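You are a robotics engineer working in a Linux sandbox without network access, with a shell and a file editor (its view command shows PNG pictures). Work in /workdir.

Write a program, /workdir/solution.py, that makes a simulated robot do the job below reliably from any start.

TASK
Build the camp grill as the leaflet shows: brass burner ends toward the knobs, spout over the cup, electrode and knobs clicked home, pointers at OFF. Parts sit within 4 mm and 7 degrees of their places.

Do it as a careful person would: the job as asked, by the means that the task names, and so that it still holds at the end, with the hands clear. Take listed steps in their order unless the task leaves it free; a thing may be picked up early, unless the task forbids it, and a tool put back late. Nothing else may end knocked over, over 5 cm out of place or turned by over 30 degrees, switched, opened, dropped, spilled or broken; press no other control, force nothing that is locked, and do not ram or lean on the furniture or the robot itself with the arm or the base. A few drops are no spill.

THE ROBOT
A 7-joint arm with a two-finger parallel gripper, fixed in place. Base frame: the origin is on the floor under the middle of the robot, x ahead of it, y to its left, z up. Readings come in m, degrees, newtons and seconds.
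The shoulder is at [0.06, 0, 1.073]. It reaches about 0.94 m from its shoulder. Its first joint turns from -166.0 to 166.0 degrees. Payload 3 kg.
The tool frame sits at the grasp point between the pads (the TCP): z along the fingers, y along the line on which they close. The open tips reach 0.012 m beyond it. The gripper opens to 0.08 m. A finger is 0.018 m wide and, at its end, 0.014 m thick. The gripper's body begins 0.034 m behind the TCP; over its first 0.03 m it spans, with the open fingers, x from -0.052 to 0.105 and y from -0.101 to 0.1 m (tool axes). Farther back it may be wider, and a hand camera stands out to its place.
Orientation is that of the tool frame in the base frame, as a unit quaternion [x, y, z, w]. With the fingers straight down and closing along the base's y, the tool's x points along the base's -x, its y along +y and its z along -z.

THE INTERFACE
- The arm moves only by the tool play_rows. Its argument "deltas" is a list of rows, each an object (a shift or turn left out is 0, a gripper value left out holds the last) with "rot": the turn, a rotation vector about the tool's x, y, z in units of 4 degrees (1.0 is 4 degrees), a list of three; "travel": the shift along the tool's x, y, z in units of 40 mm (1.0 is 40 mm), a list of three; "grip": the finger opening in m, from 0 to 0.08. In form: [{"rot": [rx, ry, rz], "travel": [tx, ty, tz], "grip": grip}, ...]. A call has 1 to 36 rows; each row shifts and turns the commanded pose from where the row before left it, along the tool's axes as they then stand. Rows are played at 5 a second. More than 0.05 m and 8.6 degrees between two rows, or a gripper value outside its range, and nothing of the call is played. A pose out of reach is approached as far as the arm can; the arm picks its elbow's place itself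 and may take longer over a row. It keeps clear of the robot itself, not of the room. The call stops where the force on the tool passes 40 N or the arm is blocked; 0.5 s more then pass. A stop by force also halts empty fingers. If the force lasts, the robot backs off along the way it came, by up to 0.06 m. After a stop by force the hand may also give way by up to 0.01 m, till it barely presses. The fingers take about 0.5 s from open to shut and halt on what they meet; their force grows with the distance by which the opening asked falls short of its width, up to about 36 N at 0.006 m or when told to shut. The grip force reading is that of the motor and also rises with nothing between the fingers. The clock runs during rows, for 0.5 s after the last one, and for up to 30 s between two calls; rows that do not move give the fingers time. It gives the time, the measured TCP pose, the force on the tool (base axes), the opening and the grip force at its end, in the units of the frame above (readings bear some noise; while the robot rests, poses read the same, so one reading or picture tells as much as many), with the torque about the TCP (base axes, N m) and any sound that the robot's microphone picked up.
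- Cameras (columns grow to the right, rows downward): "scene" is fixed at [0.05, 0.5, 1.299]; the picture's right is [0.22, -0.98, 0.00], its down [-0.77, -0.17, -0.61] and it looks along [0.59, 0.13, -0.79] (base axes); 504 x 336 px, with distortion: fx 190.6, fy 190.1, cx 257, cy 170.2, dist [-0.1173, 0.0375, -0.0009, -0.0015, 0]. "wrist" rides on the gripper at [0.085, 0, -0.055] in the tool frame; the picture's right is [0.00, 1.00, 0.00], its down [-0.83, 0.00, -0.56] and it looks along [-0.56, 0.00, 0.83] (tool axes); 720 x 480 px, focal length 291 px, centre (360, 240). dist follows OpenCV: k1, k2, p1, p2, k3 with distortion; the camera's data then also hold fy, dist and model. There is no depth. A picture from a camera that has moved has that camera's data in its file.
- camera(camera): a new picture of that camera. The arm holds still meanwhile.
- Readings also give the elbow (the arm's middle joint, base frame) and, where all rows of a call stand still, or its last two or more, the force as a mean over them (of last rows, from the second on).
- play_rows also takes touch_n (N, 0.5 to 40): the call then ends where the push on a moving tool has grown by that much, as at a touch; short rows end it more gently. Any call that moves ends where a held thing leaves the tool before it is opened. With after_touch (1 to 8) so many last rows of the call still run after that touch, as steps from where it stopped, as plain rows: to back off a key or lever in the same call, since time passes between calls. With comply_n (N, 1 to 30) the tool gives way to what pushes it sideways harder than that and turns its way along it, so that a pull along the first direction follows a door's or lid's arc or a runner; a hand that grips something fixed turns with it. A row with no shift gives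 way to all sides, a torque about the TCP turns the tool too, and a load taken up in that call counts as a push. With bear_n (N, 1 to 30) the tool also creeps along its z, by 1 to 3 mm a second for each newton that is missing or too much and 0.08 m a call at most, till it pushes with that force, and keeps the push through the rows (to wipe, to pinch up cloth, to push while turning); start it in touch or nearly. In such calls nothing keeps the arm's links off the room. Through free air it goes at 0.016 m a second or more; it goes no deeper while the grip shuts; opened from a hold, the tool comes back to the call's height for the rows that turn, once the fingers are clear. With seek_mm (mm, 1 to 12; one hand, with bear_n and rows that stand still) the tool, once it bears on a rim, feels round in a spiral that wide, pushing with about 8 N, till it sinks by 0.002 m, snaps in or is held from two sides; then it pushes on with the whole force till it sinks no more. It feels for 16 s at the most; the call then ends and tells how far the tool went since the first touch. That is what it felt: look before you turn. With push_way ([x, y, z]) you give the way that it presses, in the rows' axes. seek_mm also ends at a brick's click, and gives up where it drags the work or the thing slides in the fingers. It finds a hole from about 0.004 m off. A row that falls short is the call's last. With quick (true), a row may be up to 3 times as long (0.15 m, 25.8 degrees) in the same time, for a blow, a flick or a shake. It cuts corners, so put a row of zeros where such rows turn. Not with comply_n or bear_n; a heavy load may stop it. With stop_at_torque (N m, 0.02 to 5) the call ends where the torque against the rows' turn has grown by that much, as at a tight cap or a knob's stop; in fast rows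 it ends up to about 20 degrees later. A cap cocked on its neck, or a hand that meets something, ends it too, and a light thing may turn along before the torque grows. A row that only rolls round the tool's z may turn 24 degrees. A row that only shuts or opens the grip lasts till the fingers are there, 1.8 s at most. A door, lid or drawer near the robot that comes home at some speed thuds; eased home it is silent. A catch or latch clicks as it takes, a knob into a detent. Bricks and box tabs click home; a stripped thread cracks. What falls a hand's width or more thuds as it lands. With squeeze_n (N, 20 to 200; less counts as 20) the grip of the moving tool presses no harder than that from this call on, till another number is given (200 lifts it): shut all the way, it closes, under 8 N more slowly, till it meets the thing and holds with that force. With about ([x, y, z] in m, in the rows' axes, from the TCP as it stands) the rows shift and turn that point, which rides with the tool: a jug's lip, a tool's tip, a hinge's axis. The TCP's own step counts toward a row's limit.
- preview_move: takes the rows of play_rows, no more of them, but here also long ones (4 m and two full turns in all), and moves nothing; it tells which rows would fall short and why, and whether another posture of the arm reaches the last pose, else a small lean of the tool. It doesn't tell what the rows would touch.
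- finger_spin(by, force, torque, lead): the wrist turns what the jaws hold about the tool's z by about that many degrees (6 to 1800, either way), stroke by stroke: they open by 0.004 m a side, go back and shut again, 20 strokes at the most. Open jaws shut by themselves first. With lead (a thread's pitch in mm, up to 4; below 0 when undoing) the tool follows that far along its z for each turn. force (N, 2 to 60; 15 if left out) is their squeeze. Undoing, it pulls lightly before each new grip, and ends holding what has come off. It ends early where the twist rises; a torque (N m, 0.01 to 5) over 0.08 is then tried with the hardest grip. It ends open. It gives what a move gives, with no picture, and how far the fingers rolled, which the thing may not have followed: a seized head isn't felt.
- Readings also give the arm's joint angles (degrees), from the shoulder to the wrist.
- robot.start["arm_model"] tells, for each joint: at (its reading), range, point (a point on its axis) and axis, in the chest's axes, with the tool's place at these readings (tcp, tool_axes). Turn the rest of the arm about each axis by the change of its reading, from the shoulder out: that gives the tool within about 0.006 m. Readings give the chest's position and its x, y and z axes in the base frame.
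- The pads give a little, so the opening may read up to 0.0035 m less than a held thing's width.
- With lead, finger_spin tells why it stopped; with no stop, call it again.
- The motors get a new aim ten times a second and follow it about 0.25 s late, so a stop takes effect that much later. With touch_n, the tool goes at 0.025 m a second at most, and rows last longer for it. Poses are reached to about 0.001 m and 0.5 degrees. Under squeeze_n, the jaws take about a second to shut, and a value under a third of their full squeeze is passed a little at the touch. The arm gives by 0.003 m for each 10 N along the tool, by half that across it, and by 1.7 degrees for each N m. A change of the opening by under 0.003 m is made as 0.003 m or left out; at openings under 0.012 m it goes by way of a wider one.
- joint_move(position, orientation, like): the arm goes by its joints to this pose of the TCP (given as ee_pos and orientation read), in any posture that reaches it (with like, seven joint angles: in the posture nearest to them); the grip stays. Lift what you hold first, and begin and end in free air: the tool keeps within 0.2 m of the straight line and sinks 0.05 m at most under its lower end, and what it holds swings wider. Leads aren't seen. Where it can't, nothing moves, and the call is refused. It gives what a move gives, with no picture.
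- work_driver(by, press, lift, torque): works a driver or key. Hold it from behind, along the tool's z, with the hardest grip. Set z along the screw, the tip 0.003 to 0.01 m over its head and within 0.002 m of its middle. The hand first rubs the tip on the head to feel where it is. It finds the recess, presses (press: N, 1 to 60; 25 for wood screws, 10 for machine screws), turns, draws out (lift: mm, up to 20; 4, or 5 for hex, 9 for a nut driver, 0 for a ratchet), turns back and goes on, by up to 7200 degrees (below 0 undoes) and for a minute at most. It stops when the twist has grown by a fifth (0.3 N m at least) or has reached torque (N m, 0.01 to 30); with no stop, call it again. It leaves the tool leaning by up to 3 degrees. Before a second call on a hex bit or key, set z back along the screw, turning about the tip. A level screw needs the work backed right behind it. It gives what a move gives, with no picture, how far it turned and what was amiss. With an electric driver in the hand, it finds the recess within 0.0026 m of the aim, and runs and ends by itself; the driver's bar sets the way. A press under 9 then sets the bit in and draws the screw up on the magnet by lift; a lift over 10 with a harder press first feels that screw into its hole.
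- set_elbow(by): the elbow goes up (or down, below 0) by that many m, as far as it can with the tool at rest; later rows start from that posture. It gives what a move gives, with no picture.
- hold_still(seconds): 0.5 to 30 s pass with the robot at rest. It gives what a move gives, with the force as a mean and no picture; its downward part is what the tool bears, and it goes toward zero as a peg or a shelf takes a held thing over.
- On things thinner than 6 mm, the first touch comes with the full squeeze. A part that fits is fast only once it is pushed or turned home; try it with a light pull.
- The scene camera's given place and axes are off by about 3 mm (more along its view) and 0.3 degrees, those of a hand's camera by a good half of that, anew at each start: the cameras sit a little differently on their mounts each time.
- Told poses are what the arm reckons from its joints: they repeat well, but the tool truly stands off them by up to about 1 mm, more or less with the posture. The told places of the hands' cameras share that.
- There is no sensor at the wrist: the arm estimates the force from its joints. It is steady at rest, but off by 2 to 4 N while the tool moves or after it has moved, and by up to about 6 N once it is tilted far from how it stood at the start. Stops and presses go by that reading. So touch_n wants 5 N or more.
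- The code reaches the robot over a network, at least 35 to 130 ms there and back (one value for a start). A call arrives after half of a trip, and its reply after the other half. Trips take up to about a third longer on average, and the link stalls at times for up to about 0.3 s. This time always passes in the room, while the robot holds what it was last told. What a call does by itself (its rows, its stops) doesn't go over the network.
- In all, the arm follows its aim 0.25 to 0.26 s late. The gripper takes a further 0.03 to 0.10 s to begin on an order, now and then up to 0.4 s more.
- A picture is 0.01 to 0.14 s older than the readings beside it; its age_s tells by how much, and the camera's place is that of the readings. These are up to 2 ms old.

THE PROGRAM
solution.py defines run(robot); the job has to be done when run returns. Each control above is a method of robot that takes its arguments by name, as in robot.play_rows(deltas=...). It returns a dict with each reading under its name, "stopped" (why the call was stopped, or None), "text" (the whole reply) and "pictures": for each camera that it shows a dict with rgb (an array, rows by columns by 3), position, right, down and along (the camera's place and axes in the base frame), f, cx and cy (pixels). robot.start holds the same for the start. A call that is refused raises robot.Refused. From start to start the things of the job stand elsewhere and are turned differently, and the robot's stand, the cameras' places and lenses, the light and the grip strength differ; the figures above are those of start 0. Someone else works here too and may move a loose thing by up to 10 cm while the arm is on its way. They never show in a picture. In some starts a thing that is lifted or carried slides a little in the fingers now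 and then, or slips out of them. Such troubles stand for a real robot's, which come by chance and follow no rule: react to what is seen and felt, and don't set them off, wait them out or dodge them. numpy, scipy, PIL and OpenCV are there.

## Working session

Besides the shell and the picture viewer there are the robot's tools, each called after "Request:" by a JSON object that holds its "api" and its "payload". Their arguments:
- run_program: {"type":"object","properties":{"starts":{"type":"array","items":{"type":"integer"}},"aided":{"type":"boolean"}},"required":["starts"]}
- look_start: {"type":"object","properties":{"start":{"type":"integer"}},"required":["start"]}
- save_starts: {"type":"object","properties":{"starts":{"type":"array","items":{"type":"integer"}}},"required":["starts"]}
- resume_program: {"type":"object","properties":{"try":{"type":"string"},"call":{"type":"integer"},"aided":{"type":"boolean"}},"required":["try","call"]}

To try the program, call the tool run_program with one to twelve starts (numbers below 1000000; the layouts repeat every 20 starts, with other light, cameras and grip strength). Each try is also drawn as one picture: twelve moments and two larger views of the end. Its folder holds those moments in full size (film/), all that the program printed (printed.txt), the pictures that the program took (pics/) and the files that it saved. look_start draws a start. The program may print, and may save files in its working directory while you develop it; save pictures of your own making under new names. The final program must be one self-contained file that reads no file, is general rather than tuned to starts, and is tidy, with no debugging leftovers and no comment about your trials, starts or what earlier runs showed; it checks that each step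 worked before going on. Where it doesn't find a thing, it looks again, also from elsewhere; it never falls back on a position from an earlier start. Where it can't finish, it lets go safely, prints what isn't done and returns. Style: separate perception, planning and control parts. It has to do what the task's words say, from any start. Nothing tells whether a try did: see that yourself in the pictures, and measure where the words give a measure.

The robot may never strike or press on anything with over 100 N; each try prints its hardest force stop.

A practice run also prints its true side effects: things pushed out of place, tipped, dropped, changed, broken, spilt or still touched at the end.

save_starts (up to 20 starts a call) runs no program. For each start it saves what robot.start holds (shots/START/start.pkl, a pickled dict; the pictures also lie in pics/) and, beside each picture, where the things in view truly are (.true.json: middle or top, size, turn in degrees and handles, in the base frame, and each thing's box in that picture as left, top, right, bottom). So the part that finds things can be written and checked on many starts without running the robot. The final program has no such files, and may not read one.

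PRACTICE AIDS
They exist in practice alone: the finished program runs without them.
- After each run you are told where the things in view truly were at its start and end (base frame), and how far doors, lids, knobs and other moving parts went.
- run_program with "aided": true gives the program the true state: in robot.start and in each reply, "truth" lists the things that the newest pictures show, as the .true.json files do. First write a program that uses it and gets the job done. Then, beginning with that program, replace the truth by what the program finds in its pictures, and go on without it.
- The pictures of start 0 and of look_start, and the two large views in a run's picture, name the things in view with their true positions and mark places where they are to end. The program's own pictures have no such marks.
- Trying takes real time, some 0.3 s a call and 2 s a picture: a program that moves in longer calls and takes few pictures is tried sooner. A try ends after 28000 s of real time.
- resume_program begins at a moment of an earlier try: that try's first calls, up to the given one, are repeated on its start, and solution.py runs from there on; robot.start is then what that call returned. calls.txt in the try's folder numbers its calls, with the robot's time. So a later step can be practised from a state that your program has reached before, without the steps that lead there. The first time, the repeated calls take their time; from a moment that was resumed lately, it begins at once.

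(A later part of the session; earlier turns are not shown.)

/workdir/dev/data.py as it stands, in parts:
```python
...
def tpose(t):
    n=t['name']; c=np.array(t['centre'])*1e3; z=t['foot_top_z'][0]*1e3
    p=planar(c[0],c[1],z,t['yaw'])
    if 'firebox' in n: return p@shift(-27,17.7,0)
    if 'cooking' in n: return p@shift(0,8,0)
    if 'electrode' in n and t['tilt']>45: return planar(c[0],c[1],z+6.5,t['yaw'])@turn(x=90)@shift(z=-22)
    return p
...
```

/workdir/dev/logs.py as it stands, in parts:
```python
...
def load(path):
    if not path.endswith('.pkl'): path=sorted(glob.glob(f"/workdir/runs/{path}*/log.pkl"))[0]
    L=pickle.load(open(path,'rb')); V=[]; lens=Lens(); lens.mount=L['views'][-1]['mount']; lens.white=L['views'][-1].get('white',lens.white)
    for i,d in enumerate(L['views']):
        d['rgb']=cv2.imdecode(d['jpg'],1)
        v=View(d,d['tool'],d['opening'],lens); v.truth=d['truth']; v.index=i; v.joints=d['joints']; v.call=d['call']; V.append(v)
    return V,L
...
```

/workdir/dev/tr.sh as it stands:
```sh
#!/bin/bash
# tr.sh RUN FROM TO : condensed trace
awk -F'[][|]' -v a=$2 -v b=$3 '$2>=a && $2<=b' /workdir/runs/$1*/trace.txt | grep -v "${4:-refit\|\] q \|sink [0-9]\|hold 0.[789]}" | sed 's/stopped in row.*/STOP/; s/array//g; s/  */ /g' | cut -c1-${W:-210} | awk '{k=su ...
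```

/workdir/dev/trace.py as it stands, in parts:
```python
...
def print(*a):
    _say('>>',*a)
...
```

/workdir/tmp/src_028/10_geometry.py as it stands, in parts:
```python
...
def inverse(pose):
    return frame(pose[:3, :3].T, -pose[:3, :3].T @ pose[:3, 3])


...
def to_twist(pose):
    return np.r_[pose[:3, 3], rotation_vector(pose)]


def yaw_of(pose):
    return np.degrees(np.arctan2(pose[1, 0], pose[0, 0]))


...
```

Request:
{"api": "run_program", "payload": {"starts": [101,103,106,107,108,111,112,113,115,117,118,109], "aided": true}}

```text
start 101: the program ran to its end; ended at 972 s after 632 calls; force stops 0; side effects: none; picture: runs/029_start101/film.png
truly, at the start (base frame, m): camp grill firebox middle [0.445, 0.368, 0.781], turned -47.0 degrees; burner tube middle [0.585, 0.062, 0.752], turned -45.0 degrees; flame shield middle [0.665, 0.141, 0.753], turned -45.0 degrees; burner tube middle [0.622, 0.098, 0.752], turned -45.0 degrees; flame shield middle [0.714, 0.191, 0.753], turned -45.0 degrees; long wind guard middle [0.323, 0.712, 0.778], turned -45.0 degrees; short wind guard middle [0.765, 0.27, 0.778], turned -45.0 degrees; short wind guard middle [0.767, 0.216, 0.778], turned -45.0 degrees; small grease cup middle [0.189, 0.455, 0.762], turned -45.0 degrees; small cooking plate middle [0.231, 0.619, 0.759], turned -45.0 degrees; camp grill knob middle [0.057, 0.587, 0.758], turned -45.0 degrees; camp grill knob middle [0.105, 0.56, 0.758], turned -39.0 degrees; white spark electrode middle [0.147, 0.521, 0.75], turned -145.0 degrees; camp grill plate tray middle [0.223, 0.612, 0.751], turned -45.0 degrees
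truly, at the end (base frame, m): camp grill firebox middle [0.445, 0.368, 0.781], turned -47.0 degrees; long wind guard middle [0.511, 0.467, 0.834], turned -47.0 degrees; short wind guard middle [0.527, 0.307, 0.834], turned 44.0 degrees; short wind guard middle [0.351, 0.494, 0.835], turned 43.0 degrees; small grease cup middle [0.354, 0.319, 0.787], turned -46.0 degrees; small cooking plate middle [0.433, 0.395, 0.829], turned -47.0 degrees; camp grill knob middle [0.585, 0.311, 0.816], turned -47.0 degrees; camp grill knob middle [0.52, 0.249, 0.816], turned -47.0 degrees; camp grill leaflet middle [0.76, 0.533, 0.873], turned -37.0 degrees; burner tray middle [0.679, 0.155, 0.751], turned -45.0 degrees; camp grill plate tray middle [0.223, 0.612, 0.751], turned -45.0 degrees
electrode down | cooking plate amiss | short  amiss | grill is built

start 103: the program ran to its end; ended at 783 s after 521 calls; force stops 0; side effects: none; picture: runs/029_start103/film.png
truly, at the start (base frame, m): camp grill firebox middle [0.456, 0.449, 0.781], turned 139.0 degrees; burner tube middle [0.586, 0.133, 0.752], turned -45.0 degrees; flame shield middle [0.665, 0.212, 0.753], turned -45.0 degrees; burner tube middle [0.622, 0.169, 0.752], turned -45.0 degrees; flame shield middle [0.714, 0.261, 0.753], turned -45.0 degrees; long wind guard middle [0.323, 0.783, 0.778], turned -45.0 degrees; short wind guard middle [0.765, 0.341, 0.778], turned -45.0 degrees; short wind guard middle [0.767, 0.286, 0.778], turned -45.0 degrees; small grease cup middle [0.189, 0.525, 0.762], turned -45.0 degrees; small cooking plate middle [0.231, 0.69, 0.759], turned -45.0 degrees; camp grill knob middle [0.057, 0.658, 0.758], turned -45.0 degrees; camp grill knob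 middle [0.102, 0.612, 0.758], turned -45.0 degrees; white spark electrode middle [0.141, 0.573, 0.768], turned -45.0 degrees
truly, at the end (base frame, m): camp grill firebox middle [0.456, 0.449, 0.781], turned 139.0 degrees; long wind guard middle [0.399, 0.345, 0.834], turned -41.0 degrees; short wind guard middle [0.56, 0.333, 0.834], turned 49.0 degrees; short wind guard middle [0.368, 0.503, 0.834], turned 48.0 degrees; small grease cup middle [0.542, 0.507, 0.787], turned -42.0 degrees; small cooking plate middle [0.469, 0.424, 0.829], turned 139.0 degrees; camp grill knob middle [0.37, 0.561, 0.816], turned 138.0 degrees; camp grill knob middle [0.311, 0.494, 0.816], turned 138.0 degrees; camp grill leaflet middle [0.744, 0.607, 0.873], turned -37.0 degrees; burner tray middle [0.679, 0.226, 0.751], turned -45.0 degrees; camp grill plate tray middle [0.222, 0.682, 0.751], turned -45.0 degrees
grill is built

start 106: the program ran to its end; ended at 857 s after 545 calls; force stops 0; side effects: none; picture: runs/029_start106/film.png
truly, at the start (base frame, m): camp grill firebox middle [0.506, 0.351, 0.781], turned 134.0 degrees; burner tube middle [0.621, 0.027, 0.752], turned -45.0 degrees; flame shield middle [0.7, 0.106, 0.753], turned -45.0 degrees; burner tube middle [0.657, 0.063, 0.752], turned -45.0 degrees; flame shield middle [0.75, 0.155, 0.753], turned -45.0 degrees; long wind guard middle [0.359, 0.677, 0.778], turned -45.0 degrees; short wind guard middle [0.8, 0.235, 0.778], turned -45.0 degrees; short wind guard middle [0.803, 0.18, 0.778], turned -45.0 degrees; small grease cup middle [0.224, 0.419, 0.762], turned -45.0 degrees; small cooking plate middle [0.266, 0.584, 0.759], turned -45.0 degrees; camp grill knob middle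 [0.092, 0.552, 0.758], turned -45.0 degrees; camp grill knob middle [0.137, 0.506, 0.758], turned -45.0 degrees; white spark electrode middle [0.176, 0.467, 0.768], turned -45.0 degrees; camp grill plate tray middle [0.258, 0.576, 0.751], turned -45.0 degrees
truly, at the end (base frame, m): camp grill firebox middle [0.506, 0.351, 0.781], turned 134.0 degrees; long wind guard middle [0.44, 0.252, 0.834], turned -47.0 degrees; short wind guard middle [0.599, 0.227, 0.834], turned 44.0 degrees; short wind guard middle [0.423, 0.412, 0.834], turned 44.0 degrees; small grease cup middle [0.596, 0.401, 0.787], turned -47.0 degrees; small cooking plate middle [0.517, 0.324, 0.829], turned 134.0 degrees; camp grill knob middle [0.365, 0.408, 0.816], turned 133.0 degrees; camp grill knob middle [0.43, 0.47, 0.816], turned 134.0 degrees; camp grill leaflet middle [0.681, 0.591, 0.873], turned -38.0 degrees; burner tray middle [0.713, 0.119, 0.751], turned -45.0 degrees; camp grill plate tray middle [0.259, 0.576, 0.751], turned -45.0 degrees
knob amiss | grill is built

start 107: the program ran to its end; ended at 1526 s after 827 calls; force stops 0; side effects: none; picture: runs/029_start107/film.png
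truly, at the start (base frame, m): camp grill firebox middle [0.556, 0.34, 0.781], turned -46.0 degrees; burner tube middle [0.692, 0.027, 0.752], turned -45.0 degrees; flame shield middle [0.771, 0.106, 0.753], turned -45.0 degrees; burner tube middle [0.728, 0.063, 0.752], turned -45.0 degrees; flame shield middle [0.82, 0.155, 0.753], turned -45.0 degrees; long wind guard middle [0.429, 0.677, 0.778], turned -45.0 degrees; short wind guard middle [0.871, 0.235, 0.778], turned -45.0 degrees; short wind guard middle [0.873, 0.18, 0.778], turned -45.0 degrees; small grease cup middle [0.295, 0.419, 0.762], turned -45.0 degrees; small cooking plate middle [0.337, 0.584, 0.759], turned -45.0 degrees; camp grill knob middle [0.168, 0.559, 0.758], turned 82.0 degrees; camp grill knob middle [0.211, 0.518, 0.758], turned 48.0 degrees; white spark electrode middle [0.246, 0.489, 0.75], turned -122.0 degrees; camp grill plate tray middle [0.329, 0.576, 0.751], turned -45.0 degrees
truly, at the end (base frame, m): camp grill firebox middle [0.556, 0.34, 0.781], turned -46.0 degrees; flame shield middle [0.518, 0.341, 0.801], turned -47.0 degrees; long wind guard middle [0.622, 0.439, 0.834], turned -46.0 degrees; short wind guard middle [0.639, 0.28, 0.834], turned 44.0 degrees; short wind guard middle [0.462, 0.465, 0.834], turned 43.0 degrees; small grease cup middle [0.465, 0.29, 0.787], turned -47.0 degrees; small cooking plate middle [0.545, 0.366, 0.829], turned -46.0 degrees; camp grill knob middle [0.631, 0.221, 0.816], turned -47.0 degrees; camp grill knob middle [0.697, 0.284, 0.816], turned -46.0 degrees; camp grill leaflet middle [0.789, 0.564, 0.873], turned -38.0 degrees; burner tray middle [0.785, 0.12, 0.751], turned -45.0 degrees; camp grill plate tray middle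 [0.33, 0.577, 0.751], turned -45.0 degrees
electrode down | a part slipped from fingers | knob amiss | knob down | short  amiss | grill is built

start 108: the program ran to its end; ended at 772 s after 516 calls; force stops 0; side effects: none; picture: runs/029_start108/film.png
truly, at the start (base frame, m): camp grill firebox middle [0.401, 0.265, 0.781], turned -140.0 degrees; burner tube middle [0.55, -0.044, 0.752], turned -45.0 degrees; flame shield middle [0.629, 0.035, 0.753], turned -45.0 degrees; burner tube middle [0.586, -0.008, 0.752], turned -45.0 degrees; flame shield middle [0.679, 0.085, 0.753], turned -45.0 degrees; long wind guard middle [0.288, 0.606, 0.778], turned -45.0 degrees; short wind guard middle [0.73, 0.164, 0.778], turned -45.0 degrees; short wind guard middle [0.732, 0.109, 0.778], turned -45.0 degrees; small grease cup middle [0.154, 0.349, 0.762], turned -45.0 degrees; small cooking plate middle [0.195, 0.513, 0.759], turned -45.0 degrees; camp grill knob middle [0.021, 0.481, 0.758], turned -45.0 degrees; camp grill knob middle [0.082, 0.438, 0.758], turned 137.0 degrees; white spark electrode middle [0.105, 0.397, 0.768], turned -45.0 degrees; burner tray middle [0.643, 0.049, 0.751], turned -45.0 degrees; camp grill leaflet middle [0.619, 0.518, 0.873], turned -54.0 degrees
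truly, at the end (base frame, m): camp grill firebox middle [0.401, 0.265, 0.781], turned -140.0 degrees; burner tube middle [0.404, 0.302, 0.777], turned -140.0 degrees; flame shield middle [0.404, 0.303, 0.801], turned 40.0 degrees; long wind guard middle [0.497, 0.195, 0.834], turned -140.0 degrees; short wind guard middle [0.531, 0.352, 0.834], turned -50.0 degrees; short wind guard middle [0.336, 0.186, 0.834], turned -50.0 degrees; small grease cup middle [0.357, 0.36, 0.787], turned -140.0 degrees; small cooking plate middle [0.427, 0.276, 0.829], turned -140.0 degrees; camp grill knob middle [0.337, 0.128, 0.816], turned -139.0 degrees; camp grill knob middle [0.279, 0.197, 0.816], turned -140.0 degrees; camp grill leaflet middle [0.619, 0.518, 0.873], turned -54.0 degrees; camp grill plate tray middle [0.187, 0.505, 0.751], turned -45.0 degrees; burner tray middle [0.643, 0.049, 0.751], turned -45.0 degrees
grill is built

start 111: the program ran to its end; ended at 1029 s after 663 calls; force stops 0; side effects: none; picture: runs/029_start111/film.png
truly, at the start (base frame, m): camp grill firebox middle [0.405, 0.276, 0.781], turned -45.0 degrees; burner tube middle [0.55, -0.044, 0.752], turned -45.0 degrees; flame shield middle [0.629, 0.035, 0.753], turned -45.0 degrees; burner tube middle [0.586, -0.008, 0.752], turned -45.0 degrees; flame shield middle [0.679, 0.085, 0.753], turned -45.0 degrees; long wind guard middle [0.288, 0.606, 0.778], turned -45.0 degrees; short wind guard middle [0.73, 0.164, 0.778], turned -45.0 degrees; short wind guard middle [0.732, 0.109, 0.778], turned -45.0 degrees; small grease cup middle [0.154, 0.349, 0.762], turned -45.0 degrees; small cooking plate middle [0.195, 0.513, 0.759], turned -45.0 degrees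; camp grill knob middle [0.021, 0.481, 0.758], turned -45.0 degrees; camp grill knob middle [0.067, 0.436, 0.758], turned -45.0 degrees; white spark electrode middle [0.106, 0.419, 0.75], turned -34.0 degrees
truly, at the end (base frame, m): camp grill firebox middle [0.405, 0.276, 0.781], turned -45.0 degrees; long wind guard middle [0.469, 0.376, 0.834], turned -45.0 degrees; short wind guard middle [0.489, 0.217, 0.834], turned -135.0 degrees; short wind guard middle [0.308, 0.398, 0.834], turned 45.0 degrees; small grease cup middle [0.314, 0.224, 0.787], turned -45.0 degrees; small cooking plate middle [0.393, 0.302, 0.829], turned -45.0 degrees; camp grill knob middle [0.482, 0.159, 0.816], turned -45.0 degrees; camp grill knob middle [0.546, 0.222, 0.816], turned -46.0 degrees; camp grill leaflet middle [0.682, 0.436, 0.873], turned -52.0 degrees; camp grill plate tray middle [0.188, 0.506, 0.751], turned -45.0 degrees; burner tray middle [0.643, 0.049, 0.751], turned -45.0 degrees
knob down | electrode down | fingers missed knob | long  amiss | grill is built

start 112: the program ran to its end; ended at 884 s after 608 calls; force stops 0; side effects: none; picture: runs/029_start112/film.png
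truly, at the start (base frame, m): camp grill firebox middle [0.314, 0.373, 0.781], turned -45.0 degrees; burner tube middle [0.444, 0.062, 0.752], turned -45.0 degrees; flame shield middle [0.523, 0.141, 0.753], turned -45.0 degrees; burner tube middle [0.48, 0.098, 0.752], turned -45.0 degrees; flame shield middle [0.573, 0.191, 0.753], turned -45.0 degrees; long wind guard middle [0.182, 0.712, 0.778], turned -45.0 degrees; short wind guard middle [0.624, 0.27, 0.778], turned -45.0 degrees; short wind guard middle [0.626, 0.216, 0.778], turned -45.0 degrees; small grease cup middle [0.047, 0.455, 0.762], turned -45.0 degrees; small cooking plate middle [0.089, 0.619, 0.759], turned -45.0 degrees; camp grill knob middle [-0.085, 0.587, 0.758], turned -45.0 degrees; camp grill knob middle [-0.02, 0.544, 0.758], turned 128.0 degrees; white spark electrode middle [-0.001, 0.503, 0.768], turned -45.0 degrees; camp grill plate tray middle [0.081, 0.612, 0.751], turned -45.0 degrees; camp grill leaflet middle [0.487, 0.643, 0.873], turned -41.0 degrees
truly, at the end (base frame, m): camp grill firebox middle [0.314, 0.373, 0.781], turned -45.0 degrees; long wind guard middle [0.376, 0.474, 0.834], turned -45.0 degrees; short wind guard middle [0.398, 0.314, 0.834], turned 45.0 degrees; short wind guard middle [0.218, 0.495, 0.834], turned 45.0 degrees; small grease cup middle [0.223, 0.321, 0.787], turned -46.0 degrees; small cooking plate middle [0.301, 0.399, 0.829], turned -45.0 degrees; camp grill knob middle [0.456, 0.319, 0.816], turned -45.0 degrees; camp grill knob middle [0.392, 0.256, 0.816], turned -45.0 degrees; camp grill leaflet middle [0.487, 0.643, 0.873], turned -41.0 degrees; burner tray middle [0.537, 0.155, 0.751], turned -45.0 degrees; camp grill plate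 tray middle [0.081, 0.612, 0.751], turned -45.0 degrees
flame shield amiss | long  amiss | grill is built

start 113: the program ran to its end; ended at 757 s after 522 calls; force stops 0; side effects: none; picture: runs/029_start113/film.png
truly, at the start (base frame, m): camp grill firebox middle [0.398, 0.333, 0.781], turned -134.0 degrees; burner tube middle [0.515, 0.062, 0.752], turned -45.0 degrees; flame shield middle [0.594, 0.141, 0.753], turned -45.0 degrees; burner tube middle [0.551, 0.098, 0.752], turned -45.0 degrees; flame shield middle [0.644, 0.191, 0.753], turned -45.0 degrees; long wind guard middle [0.253, 0.712, 0.778], turned -45.0 degrees; short wind guard middle [0.694, 0.27, 0.778], turned -45.0 degrees; short wind guard middle [0.697, 0.216, 0.778], turned -45.0 degrees; small grease cup middle [0.118, 0.455, 0.762], turned -45.0 degrees; small cooking plate middle [0.16, 0.619, 0.759], turned -45.0 degrees; camp grill knob middle [-0.014, 0.587, 0.758], turned -45.0 degrees; camp grill knob middle [0.031, 0.542, 0.758], turned -45.0 degrees; white spark electrode middle [0.07, 0.503, 0.768], turned -45.0 degrees; camp grill plate tray middle [0.152, 0.612, 0.751], turned -45.0 degrees
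truly, at the end (base frame, m): camp grill firebox middle [0.398, 0.333, 0.781], turned -134.0 degrees; long wind guard middle [0.5, 0.272, 0.834], turned -134.0 degrees; short wind guard middle [0.517, 0.433, 0.834], turned -44.0 degrees; short wind guard middle [0.341, 0.248, 0.834], turned -44.0 degrees; small grease cup middle [0.343, 0.422, 0.787], turned -134.0 degrees; small cooking plate middle [0.423, 0.346, 0.829], turned -133.0 degrees; camp grill knob middle [0.283, 0.251, 0.816], turned -134.0 degrees; camp grill knob middle [0.348, 0.189, 0.816], turned -134.0 degrees; burner tray middle [0.608, 0.155, 0.751], turned -45.0 degrees; camp grill leaflet middle [0.685, 0.517, 0.873], turned -52.0 degrees; camp grill plate tray middle [0.152, 0.611, 0.751], turned -45.0 degrees
grill is built

start 115: the program ran to its end; ended at 1019 s after 640 calls; force stops 0; side effects: none; picture: runs/029_start115/film.png
truly, at the start (base frame, m): camp grill firebox middle [0.439, 0.434, 0.781], turned -44.0 degrees; burner tube middle [0.56, 0.13, 0.752], turned -45.0 degrees; flame shield middle [0.665, 0.212, 0.753], turned -45.0 degrees; burner tube middle [0.622, 0.169, 0.752], turned -45.0 degrees; flame shield middle [0.714, 0.261, 0.753], turned -45.0 degrees; long wind guard middle [0.323, 0.783, 0.778], turned -45.0 degrees; short wind guard middle [0.765, 0.34, 0.778], turned -45.0 degrees; short wind guard middle [0.767, 0.286, 0.778], turned -45.0 degrees; small grease cup middle [0.189, 0.525, 0.762], turned -45.0 degrees; small cooking plate middle [0.231, 0.69, 0.759], turned -45.0 degrees; camp grill knob middle [0.057, 0.658, 0.758], turned -45.0 degrees; camp grill knob middle [0.102, 0.612, 0.758], turned -45.0 degrees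; white spark electrode middle [0.17, 0.58, 0.75], turned 58.0 degrees; camp grill plate tray middle [0.223, 0.682, 0.751], turned -45.0 degrees
truly, at the end (base frame, m): camp grill firebox middle [0.439, 0.434, 0.781], turned -44.0 degrees; long wind guard middle [0.499, 0.537, 0.834], turned -44.0 degrees; short wind guard middle [0.524, 0.377, 0.834], turned 46.0 degrees; short wind guard middle [0.339, 0.554, 0.834], turned 47.0 degrees; small grease cup middle [0.35, 0.38, 0.787], turned -44.0 degrees; small cooking plate middle [0.426, 0.459, 0.829], turned -44.0 degrees; camp grill knob middle [0.582, 0.384, 0.816], turned -43.0 degrees; camp grill knob middle [0.52, 0.319, 0.816], turned -44.0 degrees; camp grill leaflet middle [0.758, 0.583, 0.873], turned -51.0 degrees; burner tray middle [0.679, 0.226, 0.751], turned -45.0 degrees; camp grill plate tray middle [0.223, 0.682, 0.751], turned -45.0 degrees
electrode down | burner down | a part slipped from fingers | grill is built

start 117: the program ran to its end; ended at 811 s after 519 calls; force stops 0; side effects: none; picture: runs/029_start117/film.png
truly, at the start (base frame, m): camp grill firebox middle [0.337, 0.35, 0.781], turned -45.0 degrees; burner tube middle [0.479, 0.027, 0.752], turned -45.0 degrees; flame shield middle [0.559, 0.106, 0.753], turned -45.0 degrees; burner tube middle [0.515, 0.063, 0.752], turned -45.0 degrees; flame shield middle [0.608, 0.156, 0.753], turned -45.0 degrees; long wind guard middle [0.217, 0.677, 0.778], turned -45.0 degrees; short wind guard middle [0.659, 0.235, 0.778], turned -45.0 degrees; short wind guard middle [0.661, 0.18, 0.778], turned -45.0 degrees; small grease cup middle [0.083, 0.419, 0.762], turned -45.0 degrees; small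 cooking plate middle [0.124, 0.584, 0.759], turned -45.0 degrees; camp grill knob middle [-0.054, 0.566, 0.758], turned 100.0 degrees; camp grill knob middle [0.013, 0.508, 0.758], turned -24.0 degrees; white spark electrode middle [0.035, 0.467, 0.768], turned -45.0 degrees; camp grill plate tray middle [0.117, 0.576, 0.751], turned -45.0 degrees
truly, at the end (base frame, m): camp grill firebox middle [0.337, 0.35, 0.781], turned -45.0 degrees; long wind guard middle [0.4, 0.451, 0.834], turned -45.0 degrees; short wind guard middle [0.421, 0.291, 0.834], turned 45.0 degrees; short wind guard middle [0.24, 0.472, 0.834], turned 45.0 degrees; small grease cup middle [0.248, 0.298, 0.787], turned -45.0 degrees; small cooking plate middle [0.324, 0.376, 0.829], turned -45.0 degrees; camp grill knob middle [0.48, 0.297, 0.816], turned -45.0 degrees; camp grill knob middle [0.416, 0.234, 0.816], turned -45.0 degrees; camp grill leaflet middle [0.578, 0.552, 0.873], turned -43.0 degrees; camp grill plate tray middle [0.116, 0.576, 0.751], turned -45.0 degrees; burner tray middle [0.573, 0.12, 0.751], turned -45.0 degrees
grill is built

start 118: the program ran to its end; ended at 978 s after 627 calls; force stops 0; side effects: none; picture: runs/029_start118/film.png
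truly, at the start (base frame, m): camp grill firebox middle [0.453, 0.271, 0.781], turned -142.0 degrees; burner tube middle [0.585, -0.009, 0.752], turned -45.0 degrees; flame shield middle [0.665, 0.071, 0.753], turned -45.0 degrees; burner tube middle [0.622, 0.027, 0.752], turned -45.0 degrees; flame shield middle [0.714, 0.12, 0.753], turned -45.0 degrees; long wind guard middle [0.323, 0.641, 0.778], turned -45.0 degrees; short wind guard middle [0.765, 0.199, 0.778], turned -45.0 degrees; short wind guard middle [0.767, 0.145, 0.778], turned -45.0 degrees; small grease cup middle [0.189, 0.384, 0.762], turned -45.0 degrees; small cooking plate middle [0.231, 0.549, 0.759], turned -45.0 degrees; camp grill knob middle [0.057, 0.516, 0.758], turned -45.0 degrees; camp grill knob middle [0.102, 0.471, 0.758], turned -45.0 degrees; white spark electrode middle [0.141, 0.432, 0.768], turned -45.0 degrees; camp grill plate tray middle [0.223, 0.541, 0.751], turned -45.0 degrees
truly, at the end (base frame, m): camp grill firebox middle [0.453, 0.271, 0.781], turned -142.0 degrees; long wind guard middle [0.533, 0.186, 0.816], turned -142.0 degrees; short wind guard middle [0.765, 0.199, 0.778], turned -45.0 degrees; short wind guard middle [0.767, 0.145, 0.778], turned -45.0 degrees; small grease cup middle [0.412, 0.368, 0.787], turned -142.0 degrees; small cooking plate middle [0.479, 0.281, 0.829], turned -142.0 degrees; camp grill knob middle [0.383, 0.137, 0.816], turned -142.0 degrees; camp grill knob middle [0.327, 0.208, 0.816], turned -142.0 degrees; burner tray middle [0.679, 0.085, 0.751], turned -45.0 degrees; camp grill leaflet middle [0.713, 0.521, 0.873], turned -55.0 degrees
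long  amiss | long  amiss | fingers met something beside long  | fingers met something beside long  | long  amiss | fingers met something beside long  | not done: long , short

start 109: the program ran to its end; ended at 1128 s after 693 calls; force stops 0; side effects: none; picture: runs/029_start109/film.png
truly, at the start (base frame, m): camp grill firebox middle [0.391, 0.31, 0.781], turned 47.0 degrees; burner tube middle [0.55, 0.027, 0.752], turned -45.0 degrees; flame shield middle [0.629, 0.106, 0.753], turned -45.0 degrees; burner tube middle [0.586, 0.063, 0.752], turned -45.0 degrees; flame shield middle [0.679, 0.155, 0.753], turned -45.0 degrees; long wind guard middle [0.288, 0.677, 0.778], turned -44.0 degrees; short wind guard middle [0.73, 0.235, 0.778], turned -45.0 degrees; short wind guard middle [0.732, 0.18, 0.778], turned -45.0 degrees; small grease cup middle [0.159, 0.417, 0.762], turned -44.0 degrees; small cooking plate middle [0.145, 0.632, 0.76], turned 146.0 degrees; camp grill knob middle [0.024, 0.546, 0.758], turned -44.0 degrees; camp grill knob middle [0.07, 0.502, 0.758], turned -44.0 degrees; camp grill plate tray middle [0.19, 0.574, 0.751], turned -44.0 degrees
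truly, at the end (base frame, m): camp grill firebox middle [0.391, 0.31, 0.781], turned 47.0 degrees; flame shield middle [0.393, 0.273, 0.801], turned 47.0 degrees; long wind guard middle [0.289, 0.37, 0.834], turned 47.0 degrees; short wind guard middle [0.272, 0.21, 0.834], turned -43.0 degrees; short wind guard middle [0.448, 0.395, 0.834], turned -43.0 degrees; small grease cup middle [0.446, 0.221, 0.787], turned -133.0 degrees; small cooking plate middle [0.366, 0.297, 0.829], turned 47.0 degrees; camp grill knob middle [0.506, 0.392, 0.816], turned 47.0 degrees; camp grill knob middle [0.44, 0.453, 0.816], turned 47.0 degrees; camp grill leaflet middle [0.647, 0.57, 0.873], turned -48.0 degrees; burner tray middle [0.643, 0.12, 0.751], turned -45.0 degrees; camp grill plate tray middle [0.19, 0.574, 0.751], turned -44.0 degrees
knob down | electrode down | electrode down | fingers missed knob | grill is built
```

```bash
cd /workdir; for s in 101 106 107 111 112 118 109; do echo "== $s $(tail -1 runs/029_start$s/trace.txt)"; grep -B3 ">> .*\(not where\|missed\|slipped\)" runs/029_start$s/trace.txt | grep -v "^--" | sed 's/array//g; s/  */ /g; s/stopped in row.*/STOP/' | cut -c1-135 | head -16; done
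```

```text
== 101 [632|v111] cpu 137
[421|v73] sink 19 err [ 0.7 -0.6 19.4] [ 0. -0.3 -0.1] F [-0.3 -0.1 -3.6] None
[422|v73] swing 0 40 [-2.3 1.2 9.6 -1.7 0.2 1.4] o4.4 F [-3.4 0.8 -3.9] STOP
[427|v74] refit cooking plate 0.57 [12.5 1.6 0.7 0. 0. 3.3] z814.1
[427|v74] >> the cooking plate is not where it should be
[562|v98] lower True short -0.1 clicks 3
[567|v99] refit firebox 0.69 [ 0. -0.1 -0. -0. 0. -0. ] z740.4
[567|v99] refit short wind guard 0.60 [ -1.3 0.1 -13. -0.2 1.5 0.3] z787.5
[567|v99] >> the short wind guard is not where it should be
== 106 [545|v95] cpu 121
[350|v60] lower True short -0.0 clicks 3
[355|v61] refit firebox 0.68 [ 0.4 -0.2 -0.1 -0. -0. -0. ] z739.7
[355|v61] refit knob 0.52 [ 1.2 -0.6 3.1 -1.9 2.6 0.5] z804.6
[355|v61] >> the knob is not where it should be
== 107 [827|v151] cpu 603
[147|v29] sink 0 err [0.1 0.1 0.2] [-0. 0.2 0. ] F [ 0. -0.8 0.2] None
[149|v29] closed o19.5 F [ 0. -0.7 0.4]
[152|v30] hold 0.77 [-0.1 -0. -0.4 -0. -0. -0. ] o19.5 F [ 0.1 0.3 -3.2]
[154|v30] >> a part slipped from the fingers
[532|v98] lower True short -2.8 clicks 2
[537|v99] refit plate tray 0.67 [-0.1 -0.2 -0.2 0. -0. 0. ] z739.5
[537|v99] refit knob 0.34 [0. 0. 0. 0. 0. 0.] z763.2
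[537|v99] >> the knob is not where it should be
[793|v144] lower True short 0.7 clicks 3
[798|v145] refit firebox 0.80 [-0.1 -0. -0. 0. 0. 0. ] z740.4
[798|v145] refit short wind guard 0.72 [-1.7 -0. 1.7 -0.2 -0.6 -0.1] z806.5
[798|v145] >> the short wind guard is not where it should be
== 111 [663|v117] cpu 195
[374|v67] plan knob ('0.4 o25.0 w11.0', ([ 0. , 0. , 31.8]), 'h135', 'p0', None, ('firebox', 0, 0))
[377|v67] sink 6 err [-0.1 0.2 5.6] [-0.1 0. 0.2] F [-0.1 -0.3 1. ] None
[379|v67] sink 0 err [-0.2 0.4 0.4] [ 0.2 0. -0.1] F [-0.2 0.8 -0.6] None
[381|v67] >> the fingers missed the knob
[562|v98] lower True short 0.2 clicks 3
[567|v99] refit firebox 0.49 [-0.3 -0.3 0. 0. 0. 0. ] z740.5
[567|v99] refit long wind guard 0.83 [-4. 2.3 -3.5 1.3 2.4 0.1] z797.1
[567|v99] >> the long wind guard is not where it should be
== 112 [608|v104] cpu 107
[239|v42] lower True short 3.1 clicks 1
[244|v43] refit firebox 0.76 [ 0.7 -0.2 0. 0. 0. 0.1] z739.8
[244|v43] refit flame shield 0.78 [-0.3 -0.1 2.2 -1.3 4.8 -0.4] z795.8
[244|v43] >> the flame shield is not where it should be
[504|v85] lower True short 1.6 clicks 3
[509|v86] refit firebox 0.53 [ 0.1 -0.2 0. 0. 0. -0. ] z739.8
[509|v86] refit long wind guard 0.78 [-3.8 -1.7 -3.7 -0.9 2.2 -0.1] z797.6
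[509|v86] >> the long wind guard is not where it should be
== 118 [627|v112] cpu 186
[461|v79] lower True short 0.4 clicks 3
[466|v80] refit firebox 0.67 [-0.1 0.2 0.1 0. 0. 0. ] z740.5
[466|v80] refit long wind guard 0.66 [17.7 -7.9 -0.1 -0. -0. 0.2] z800.7
[466|v80] >> the long wind guard is not where it should be
[498|v87] refit long wind guard 0.43 [-5.6 7.5 -5.1 4.8 3.4 1.2] z796.8
[498|v87] plan long wind guard ('0.8 o16.8 w2.8', ([ 0., 0., 61.]), 'h38', 'p6', None, ('firebox', 0, 0))
[502|v88] refit long wind guard 0.35 [0. 0. 0. 0. 0. 0.] z796.8
[502|v88] >> the long wind guard is not where it should be
[589|v105] refit long wind guard 0.46 [-4. 2.9 -0.1 -0. -0. -0.1] z784.2
[589|v105] plan long wind guard ('3.2 o86.0 w72.0', ([ 0. , 30. , 49.6]), 'h38', 'p20', None, ('firebox', 0, 0))
[593|v106] refit long wind guard 0.27 [0. 0. 0. 0. 0. 0.] z784.2
[593|v106] >> the long wind guard is not where it should be
== 109 [693|v122] cpu 228
[413|v75] plan knob ('0.7 o25.0 w11.0', ([ 0. , 0. , 31.8]), 'h137', 'p0', None, ('firebox', 1, 0))
[416|v75] sink 6 err [0.5 0. 5.5] [-0.1 -0.1 0.3] F [-0.7 1.6 1. ] None
[418|v75] sink 0 err [ 0.2 -0.1 0.3] [-0.1 -0.1 0.4] F [0.5 2.5 1.5] None
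[420|v75] >> the fingers missed the knob
```

```bash
cd /workdir; W=150 dev/tr.sh 029_start118 432 470 "\] q \|sink [0-9]"; echo; W=150 dev/tr.sh 029_start111 532 600 "\] q \|sink [0-9]" | grep -v "refit \(burner\|flame\|knob\|grease\|elec\|plate tray\|leaf\)"; echo;  W=150 dev/tr.sh 029_start101 535 590 "\] q \|sink [0-9]" | grep -v "refit \(burner\|flame\|knob\|grease\|elec\|plate tray\|leaf\)"
```

```text
[432|v75] hold 0.81 [-1.9 -0. 1.9 -0.1 -1.5 0.1] o2.2 F [ 1.6 -0.5 -0.6]
[432|v75] refit firebox 0.54 [-0.2 -0.2 0.1 0. 0. -0. ] z740.3
[433|v75] guide [ 0.6 0.4 1.4 0.2 -0.5 -0.1] F [ 1.8 -0.8 5.5] None
[434|v75] sink -5 err [ 0.1 -0.1 9.4] [0.2 0.2 0.1] F [ 1.1 -0.1 2.5] STOP
[434|v75] lower False short 9.4 clicks 3
[439|v76] hold 0.81 [-0.6 -0. -0.3 0. 5.9 -0. ] o2.2 F [ 0.9 0. -2.3]
[439|v76] refit firebox 0.73 [-0. 0.1 0.2 -0. 0. 0. ] z740.5
[445|v77] hold 0.91 [-0. -0. 0.2 0. 0.1 0. ] o2.2 F [ 0.4 -0.8 0.3]
[445|v77] refit firebox 0.61 [ 0.1 -0.1 0. 0. -0. -0. ] z740.5
[446|v77] guide [ 0.2 0.7 1.8 -0.1 -0.2 0.1] F [ 1.8 -0.6 3.7] None
[447|v77] sink -5 err [ 0.8 -0.6 9.3] [-0.1 0.4 0. ] F [-1. -0.9 0.8] STOP
[447|v77] lower False short 9.3 clicks 3
[452|v78] hold 0.55 [-0.9 0. -4.3 0.1 1.3 -0. ] o2.2 F [ 0.3 -0.6 -1.8]
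[452|v78] refit firebox 0.71 [-0. 0.1 0.1 0. 0. 0. ] z740.5
[458|v79] hold 0.63 [ 0.1 -0. 0.2 0. 0.3 -0. ] o2.2 F [1.6 0.6 0.2]
[458|v79] refit firebox 0.53 [ 0.2 -0.2 -0.1 0. -0. -0. ] z740.4
[459|v79] guide [ 0.2 -0.4 1.7 -0.3 -0.2 0.1] F [-1.4 3.9 5.5] None
[461|v79] sink -5 err [0.2 1.2 0.4] [0.2 0.1 0. ] F [0.2 2. 0.7] STOP
[461|v79] lower True short 0.4 clicks 3
[466|v80] refit firebox 0.67 [-0.1 0.2 0.1 0. 0. 0. ] z740.5
[466|v80] refit long wind guard 0.66 [17.7 -7.9 -0.1 -0. -0. 0.2] z800.7
[466|v80] >> the long wind guard is not where it should be
[466|v80] RECOVER the long wind guard is not where it should be None [544.7 193.3 918.5] None

[532|v93] refit firebox 0.77 [ 0.4 -0.2 -0.1 -0. -0. 0.1] z739.9
[532|v93] refit long wind guard 0.71 [-0.3 1.3 0. -0. 0. -0.6] z743.9
[532|v93] refit short wind guard 0.84 [-1.1 -0.3 -0.1 0. -0. -0.2] z743.8
[532|v93] refit short wind guard 0.80 [-0.8 -0.1 -0. 0. -0. 0. ] z743.8
[532|v93] refit cooking plate 0.78 [-0.1 0. -0.1 0. -0. 0. ] z813.4
[532|v93] >> cooking plate in place
[532|v93] seat cooking plate [0.1 0.2 0.2]
[532|v93] plan long wind guard ('0.3 o16.8 w2.8', ([ 0., 0., 61.]), 'h135', 'p12', None, ('firebox', 0, 0))
[537|v94] refit long wind guard 0.89 [ 0.8 -0.7 -0.1 0. -0. 0.4] z743.8
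[537|v94] plan long wind guard ('0.3 o16.8 w2.8', ([ 0., 0., 61.]), 'h135', 'p12', None, ('firebox', 0, 0))
[541|v95] refit long wind guard 0.86 [-0. 0. -0. 0. 0. -0.] z743.8
[541|v95] plan long wind guard ('0.3 o16.8 w2.8', ([ 0., 0., 61.]), 'h135', 'p12', None, ('firebox', 0, 0))
[548|v95] closed o2.3 F [ 0.5 -0.1 -0.1]
[551|v96] hold 0.81 [-0.1 -0. -0.4 0.2 -0.2 -0.2] o2.3 F [ 0.1 -0.5 -0.8]
[555|v97] hold 0.88 [-0. -0. -0. -0. -0. -0.1] o2.3 F [-0.8 0. -1. ]
[555|v97] refit firebox 0.69 [-0.1 0.8 0.1 -0. 0. -0. ] z740.0
[559|v98] hold 0.87 [-0. -0. 0.1 -0. -0. 0. ] o2.3 F [ 0. -0.1 -0.3]
[559|v98] refit firebox 0.66 [ 1.2 -0.2 0.4 -0. 0. -0.1] z740.4
[560|v98] guide [-0.5 -0.3 -0.2 -0.2 0.5 0.1] F [-0.3 1.2 -1. ] None
[562|v98] sink -5 err [-0.4 0.5 0.2] [ 0. 0.2 -0. ] F [-0.9 -0.3 0.1] STOP
[562|v98] lower True short 0.2 clicks 3
[567|v99] refit firebox 0.49 [-0.3 -0.3 0. 0. 0. 0. ] z740.5
[567|v99] refit long wind guard 0.83 [-4. 2.3 -3.5 1.3 2.4 0.1] z797.1
[567|v99] >> the long wind guard is not where it should be
[567|v99] RECOVER the long wind guard is not where it should be None [468.5 376.1 921.6] None
[583|v102] refit firebox 0.59 [-0.8 -0. -0.3 0. 0. 0.1] z740.1
[583|v102] refit short wind guard 0.91 [ 0.2 0.1 0.2 0. 0. -0.3] z744.0
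[583|v102] refit cooking plate 0.81 [-0.1 -0.2 -0.3 0. -0. 0. ] z813.4
[583|v102] refit long wind guard 0.58 [ 4.2 0.8 3.9 0.9 -2. 0.1] z800.6
[583|v102] plan short wind guard ('0.3 o16.8 w2.8', ([ 0., 0., 61.]), 'h-45', 'p12', None, ('firebox', 0, 0))
[587|v103] refit short wind guard 0.84 [ 0.8 0. 0.2 0. -0. 0.1] z744.0
[587|v103] plan short wind guard ('0.3 o16.8 w2.8', ([ 0., 0., 61.]), 'h-45', 'p12', None, ('firebox', 0, 0))
[591|v104] refit short wind guard 0.84 [ 0.3 0.1 0.1 0. 0. -0.1] z744.1
[591|v104] plan short wind guard ('0.3 o16.8 w2.8', ([ 0., 0., 61.]), 'h-45', 'p12', None, ('firebox', 0, 0))
[598|v104] closed o2.3 F [ 0.1 -0.3 -0.1]

[537|v94] refit short wind guard 0.87 [ 0.7 0.3 -0.1 -0. -0. -0.2] z744.2
[537|v94] plan short wind guard ('0.4 o16.8 w2.8', ([ 0., 0., 61.]), 'h-45', 'p12', None, ('firebox', 0, 0))
[541|v95] refit short wind guard 0.87 [ 0.1 0.1 -0.3 -0. -0. -0.1] z743.9
[541|v95] plan short wind guard ('0.4 o16.8 w2.8', ([ 0., 0., 61.]), 'h-45', 'p12', None, ('firebox', 0, 0))
[548|v95] closed o2.2 F [-0.9 -2.4 1.1]
[551|v96] hold 0.88 [-0.4 -0. -0.5 0. 0.1 0.2] o2.2 F [ 0.4 -2. -2.2]
[555|v97] hold 0.82 [-0. -0. 0.1 -0.1 0.1 0. ] o2.2 F [ 0.4 -0.6 0.2]
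[555|v97] refit firebox 0.71 [-0.8 -0.1 0.1 0. -0. -0. ] z740.5
[559|v98] hold 0.83 [ 0. -0. 0. 0. 0. 0.1] o2.2 F [ 1.7 -0.6 -1.5]
[559|v98] refit firebox 0.78 [ 0.3 -0.1 -0.1 -0. -0. -0. ] z740.4
[560|v98] guide [-0. -0.2 0.1 0.2 0.1 -0. ] F [ 1.3 -0.6 -0.5] None
[562|v98] sink -5 err [ 0.3 0.5 -0.1] [ 0.2 -0.1 0.1] F [-0.4 -1. 0.7] STOP
[562|v98] lower True short -0.1 clicks 3
[567|v99] refit firebox 0.69 [ 0. -0.1 -0. -0. 0. -0. ] z740.4
[567|v99] refit short wind guard 0.60 [ -1.3 0.1 -13. -0.2 1.5 0.3] z787.5
[567|v99] >> the short wind guard is not where it should be
[567|v99] RECOVER the short wind guard is not where it should be None [351.4 493.3 921.3] None
[585|v102] refit firebox 0.68 [-0.3 0.2 -0.2 -0. -0. 0.1] z740.2
[585|v102] refit cooking plate 0.68 [ 0.2 0. -0.1 0. -0.1 0. ] z813.5
[585|v102] refit long wind guard 0.81 [0.8 0.1 0.1 0. 0. 0.2] z800.5
[585|v102] refit short wind guard 0.70 [ 0.6 -0.4 13.6 -2. -1.2 -0.2] z801.0
[585|v102] plan short wind guard ('0.6 o16.8 w2.8', ([ 0., 0., 61.]), 'h-45', 'p12', None, ('firebox', 1, 0))
[589|v103] refit short wind guard 0.72 [ 0.4 1. -0.1 -0. -0. -0.1] z744.3
[589|v103] plan short wind guard ('0.6 o16.8 w2.8', ([ 0., 0., 61.]), 'h-45', 'p12', None, ('firebox', 1, 0))
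```

```bash
cd /workdir; W=150 dev/tr.sh 029_start118 395 432 "\] q " | grep -v "refit \(burner\|flame\|knob\|grease\|elec\|plate tray\|leaf\)" | tail -22; cd dev; python3 mv.py 2 1 029_start118:74 029_start118:75 029_start118:77 029_start118:80; python3 - <<'EOF'
from data import *
V,L=load('029_start118')
for i in (73,74,75,76,77,79,80):
    d=L['views'][i]; fb=[p for k,p,s in d['world'] if k=='firebox'][0]
    t=[t for t in d['truth'] if 'firebox' in t['name']]
    if t: print(i,to_twist(inverse(tpose(t[0]))@fb).round(1),t[0]['centre'],t[0]['yaw'],round(yaw_of(fb),2),fb[:3,3].round(1))
EOF
```

```text
[405|v70] refit firebox 0.76 [0.1 0. 0.1 0. 0. 0.1] z740.1
[405|v70] refit short wind guard 0.87 [-0.5 -0.4 0. 0. 0. 0.1] z744.2
[405|v70] refit short wind guard 0.75 [-0. -0.2 -0.1 -0. 0. 0.2] z743.9
[405|v70] refit cooking plate 0.79 [ 0.1 0. 0.1 -0. 0. 0.1] z813.5
[405|v70] >> cooking plate in place
[405|v70] seat cooking plate [ 0.1 -0.8 0.1]
[405|v70] plan long wind guard ('0.4 o16.8 w2.8', ([ 0., 0., 61.]), 'h135', 'p12', None, ('firebox', 0, 0))
[410|v71] refit long wind guard 0.82 [ 0.1 -0.4 0.3 0. 0. -0. ] z744.3
[410|v71] plan long wind guard ('0.4 o16.8 w2.8', ([ 0., 0., 61.]), 'h135', 'p12', None, ('firebox', 0, 0))
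[414|v72] refit long wind guard 0.77 [-0. -0.1 0.3 0.1 0. 0.1] z744.7
[414|v72] plan long wind guard ('0.4 o16.8 w2.8', ([ 0., 0., 61.]), 'h135', 'p12', None, ('firebox', 0, 0))
[417|v72] sink 6 err [0.1 0.7 6.5] [-0.3 0.1 0.1] F [ 0.4 -1.4 0.3] None
[419|v72] sink 0 err [ 0.3 -0.8 -1.2] [ 0.1 -0.1 0.1] F [1. 0.3 0.3] None
[421|v72] closed o2.2 F [ 1.9 -0.6 0.3]
[424|v73] hold 0.85 [ 0.3 0.1 0.1 -0. -0.2 -0.2] o2.2 F [ 1.5 -0.8 -2.8]
[428|v74] hold 0.80 [-0.1 -0.1 0.2 -0. -0. 0.1] o2.2 F [ 0.7 0.6 -1.1]
[428|v74] refit firebox 0.72 [ 0. 0.1 0.2 -0. 0. 0. ] z740.2
[430|v74] sink 32 err [ 0.2 0.5 32. ] [-0.1 -0.2 0.1] F [ 1.5 -0.2 -0.7] None
[432|v75] hold 0.81 [-1.9 -0. 1.9 -0.1 -1.5 0.1] o2.2 F [ 1.6 -0.5 -0.6]
[432|v75] refit firebox 0.54 [-0.2 -0.2 0.1 0. 0. -0. ] z740.3
73 [-0.3 -0.1  0.1 -0.   0.1  0. ] [0.453, 0.271, 0.781] -142.0 -141.96 [485.3 274.  740.1]
74 [-0.3 -0.1  0.1 -0.   0.1  0. ] [0.453, 0.271, 0.781] -142.0 -141.96 [485.3 274.  740.1]
75 [-0.2 -0.   0.2 -0.   0.1  0.1] [0.453, 0.271, 0.781] -142.0 -141.93 [485.4 273.8 740.2]
76 [-0.4 -0.2  0.3 -0.   0.1  0. ] [0.453, 0.271, 0.781] -142.0 -141.95 [485.3 274.1 740.3]
77 [-0.4 -0.1  0.5 -0.   0.1  0.1] [0.453, 0.271, 0.781] -142.0 -141.94 [485.4 274.  740.5]
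79 [-0.4 -0.   0.5 -0.   0.1  0.1] [0.453, 0.271, 0.781] -142.0 -141.94 [485.5 273.9 740.5]
80 [-0.1 -0.2  0.4 -0.   0.1  0. ] [0.453, 0.271, 0.781] -142.0 -141.96 [485.1 273.9 740.4]
```

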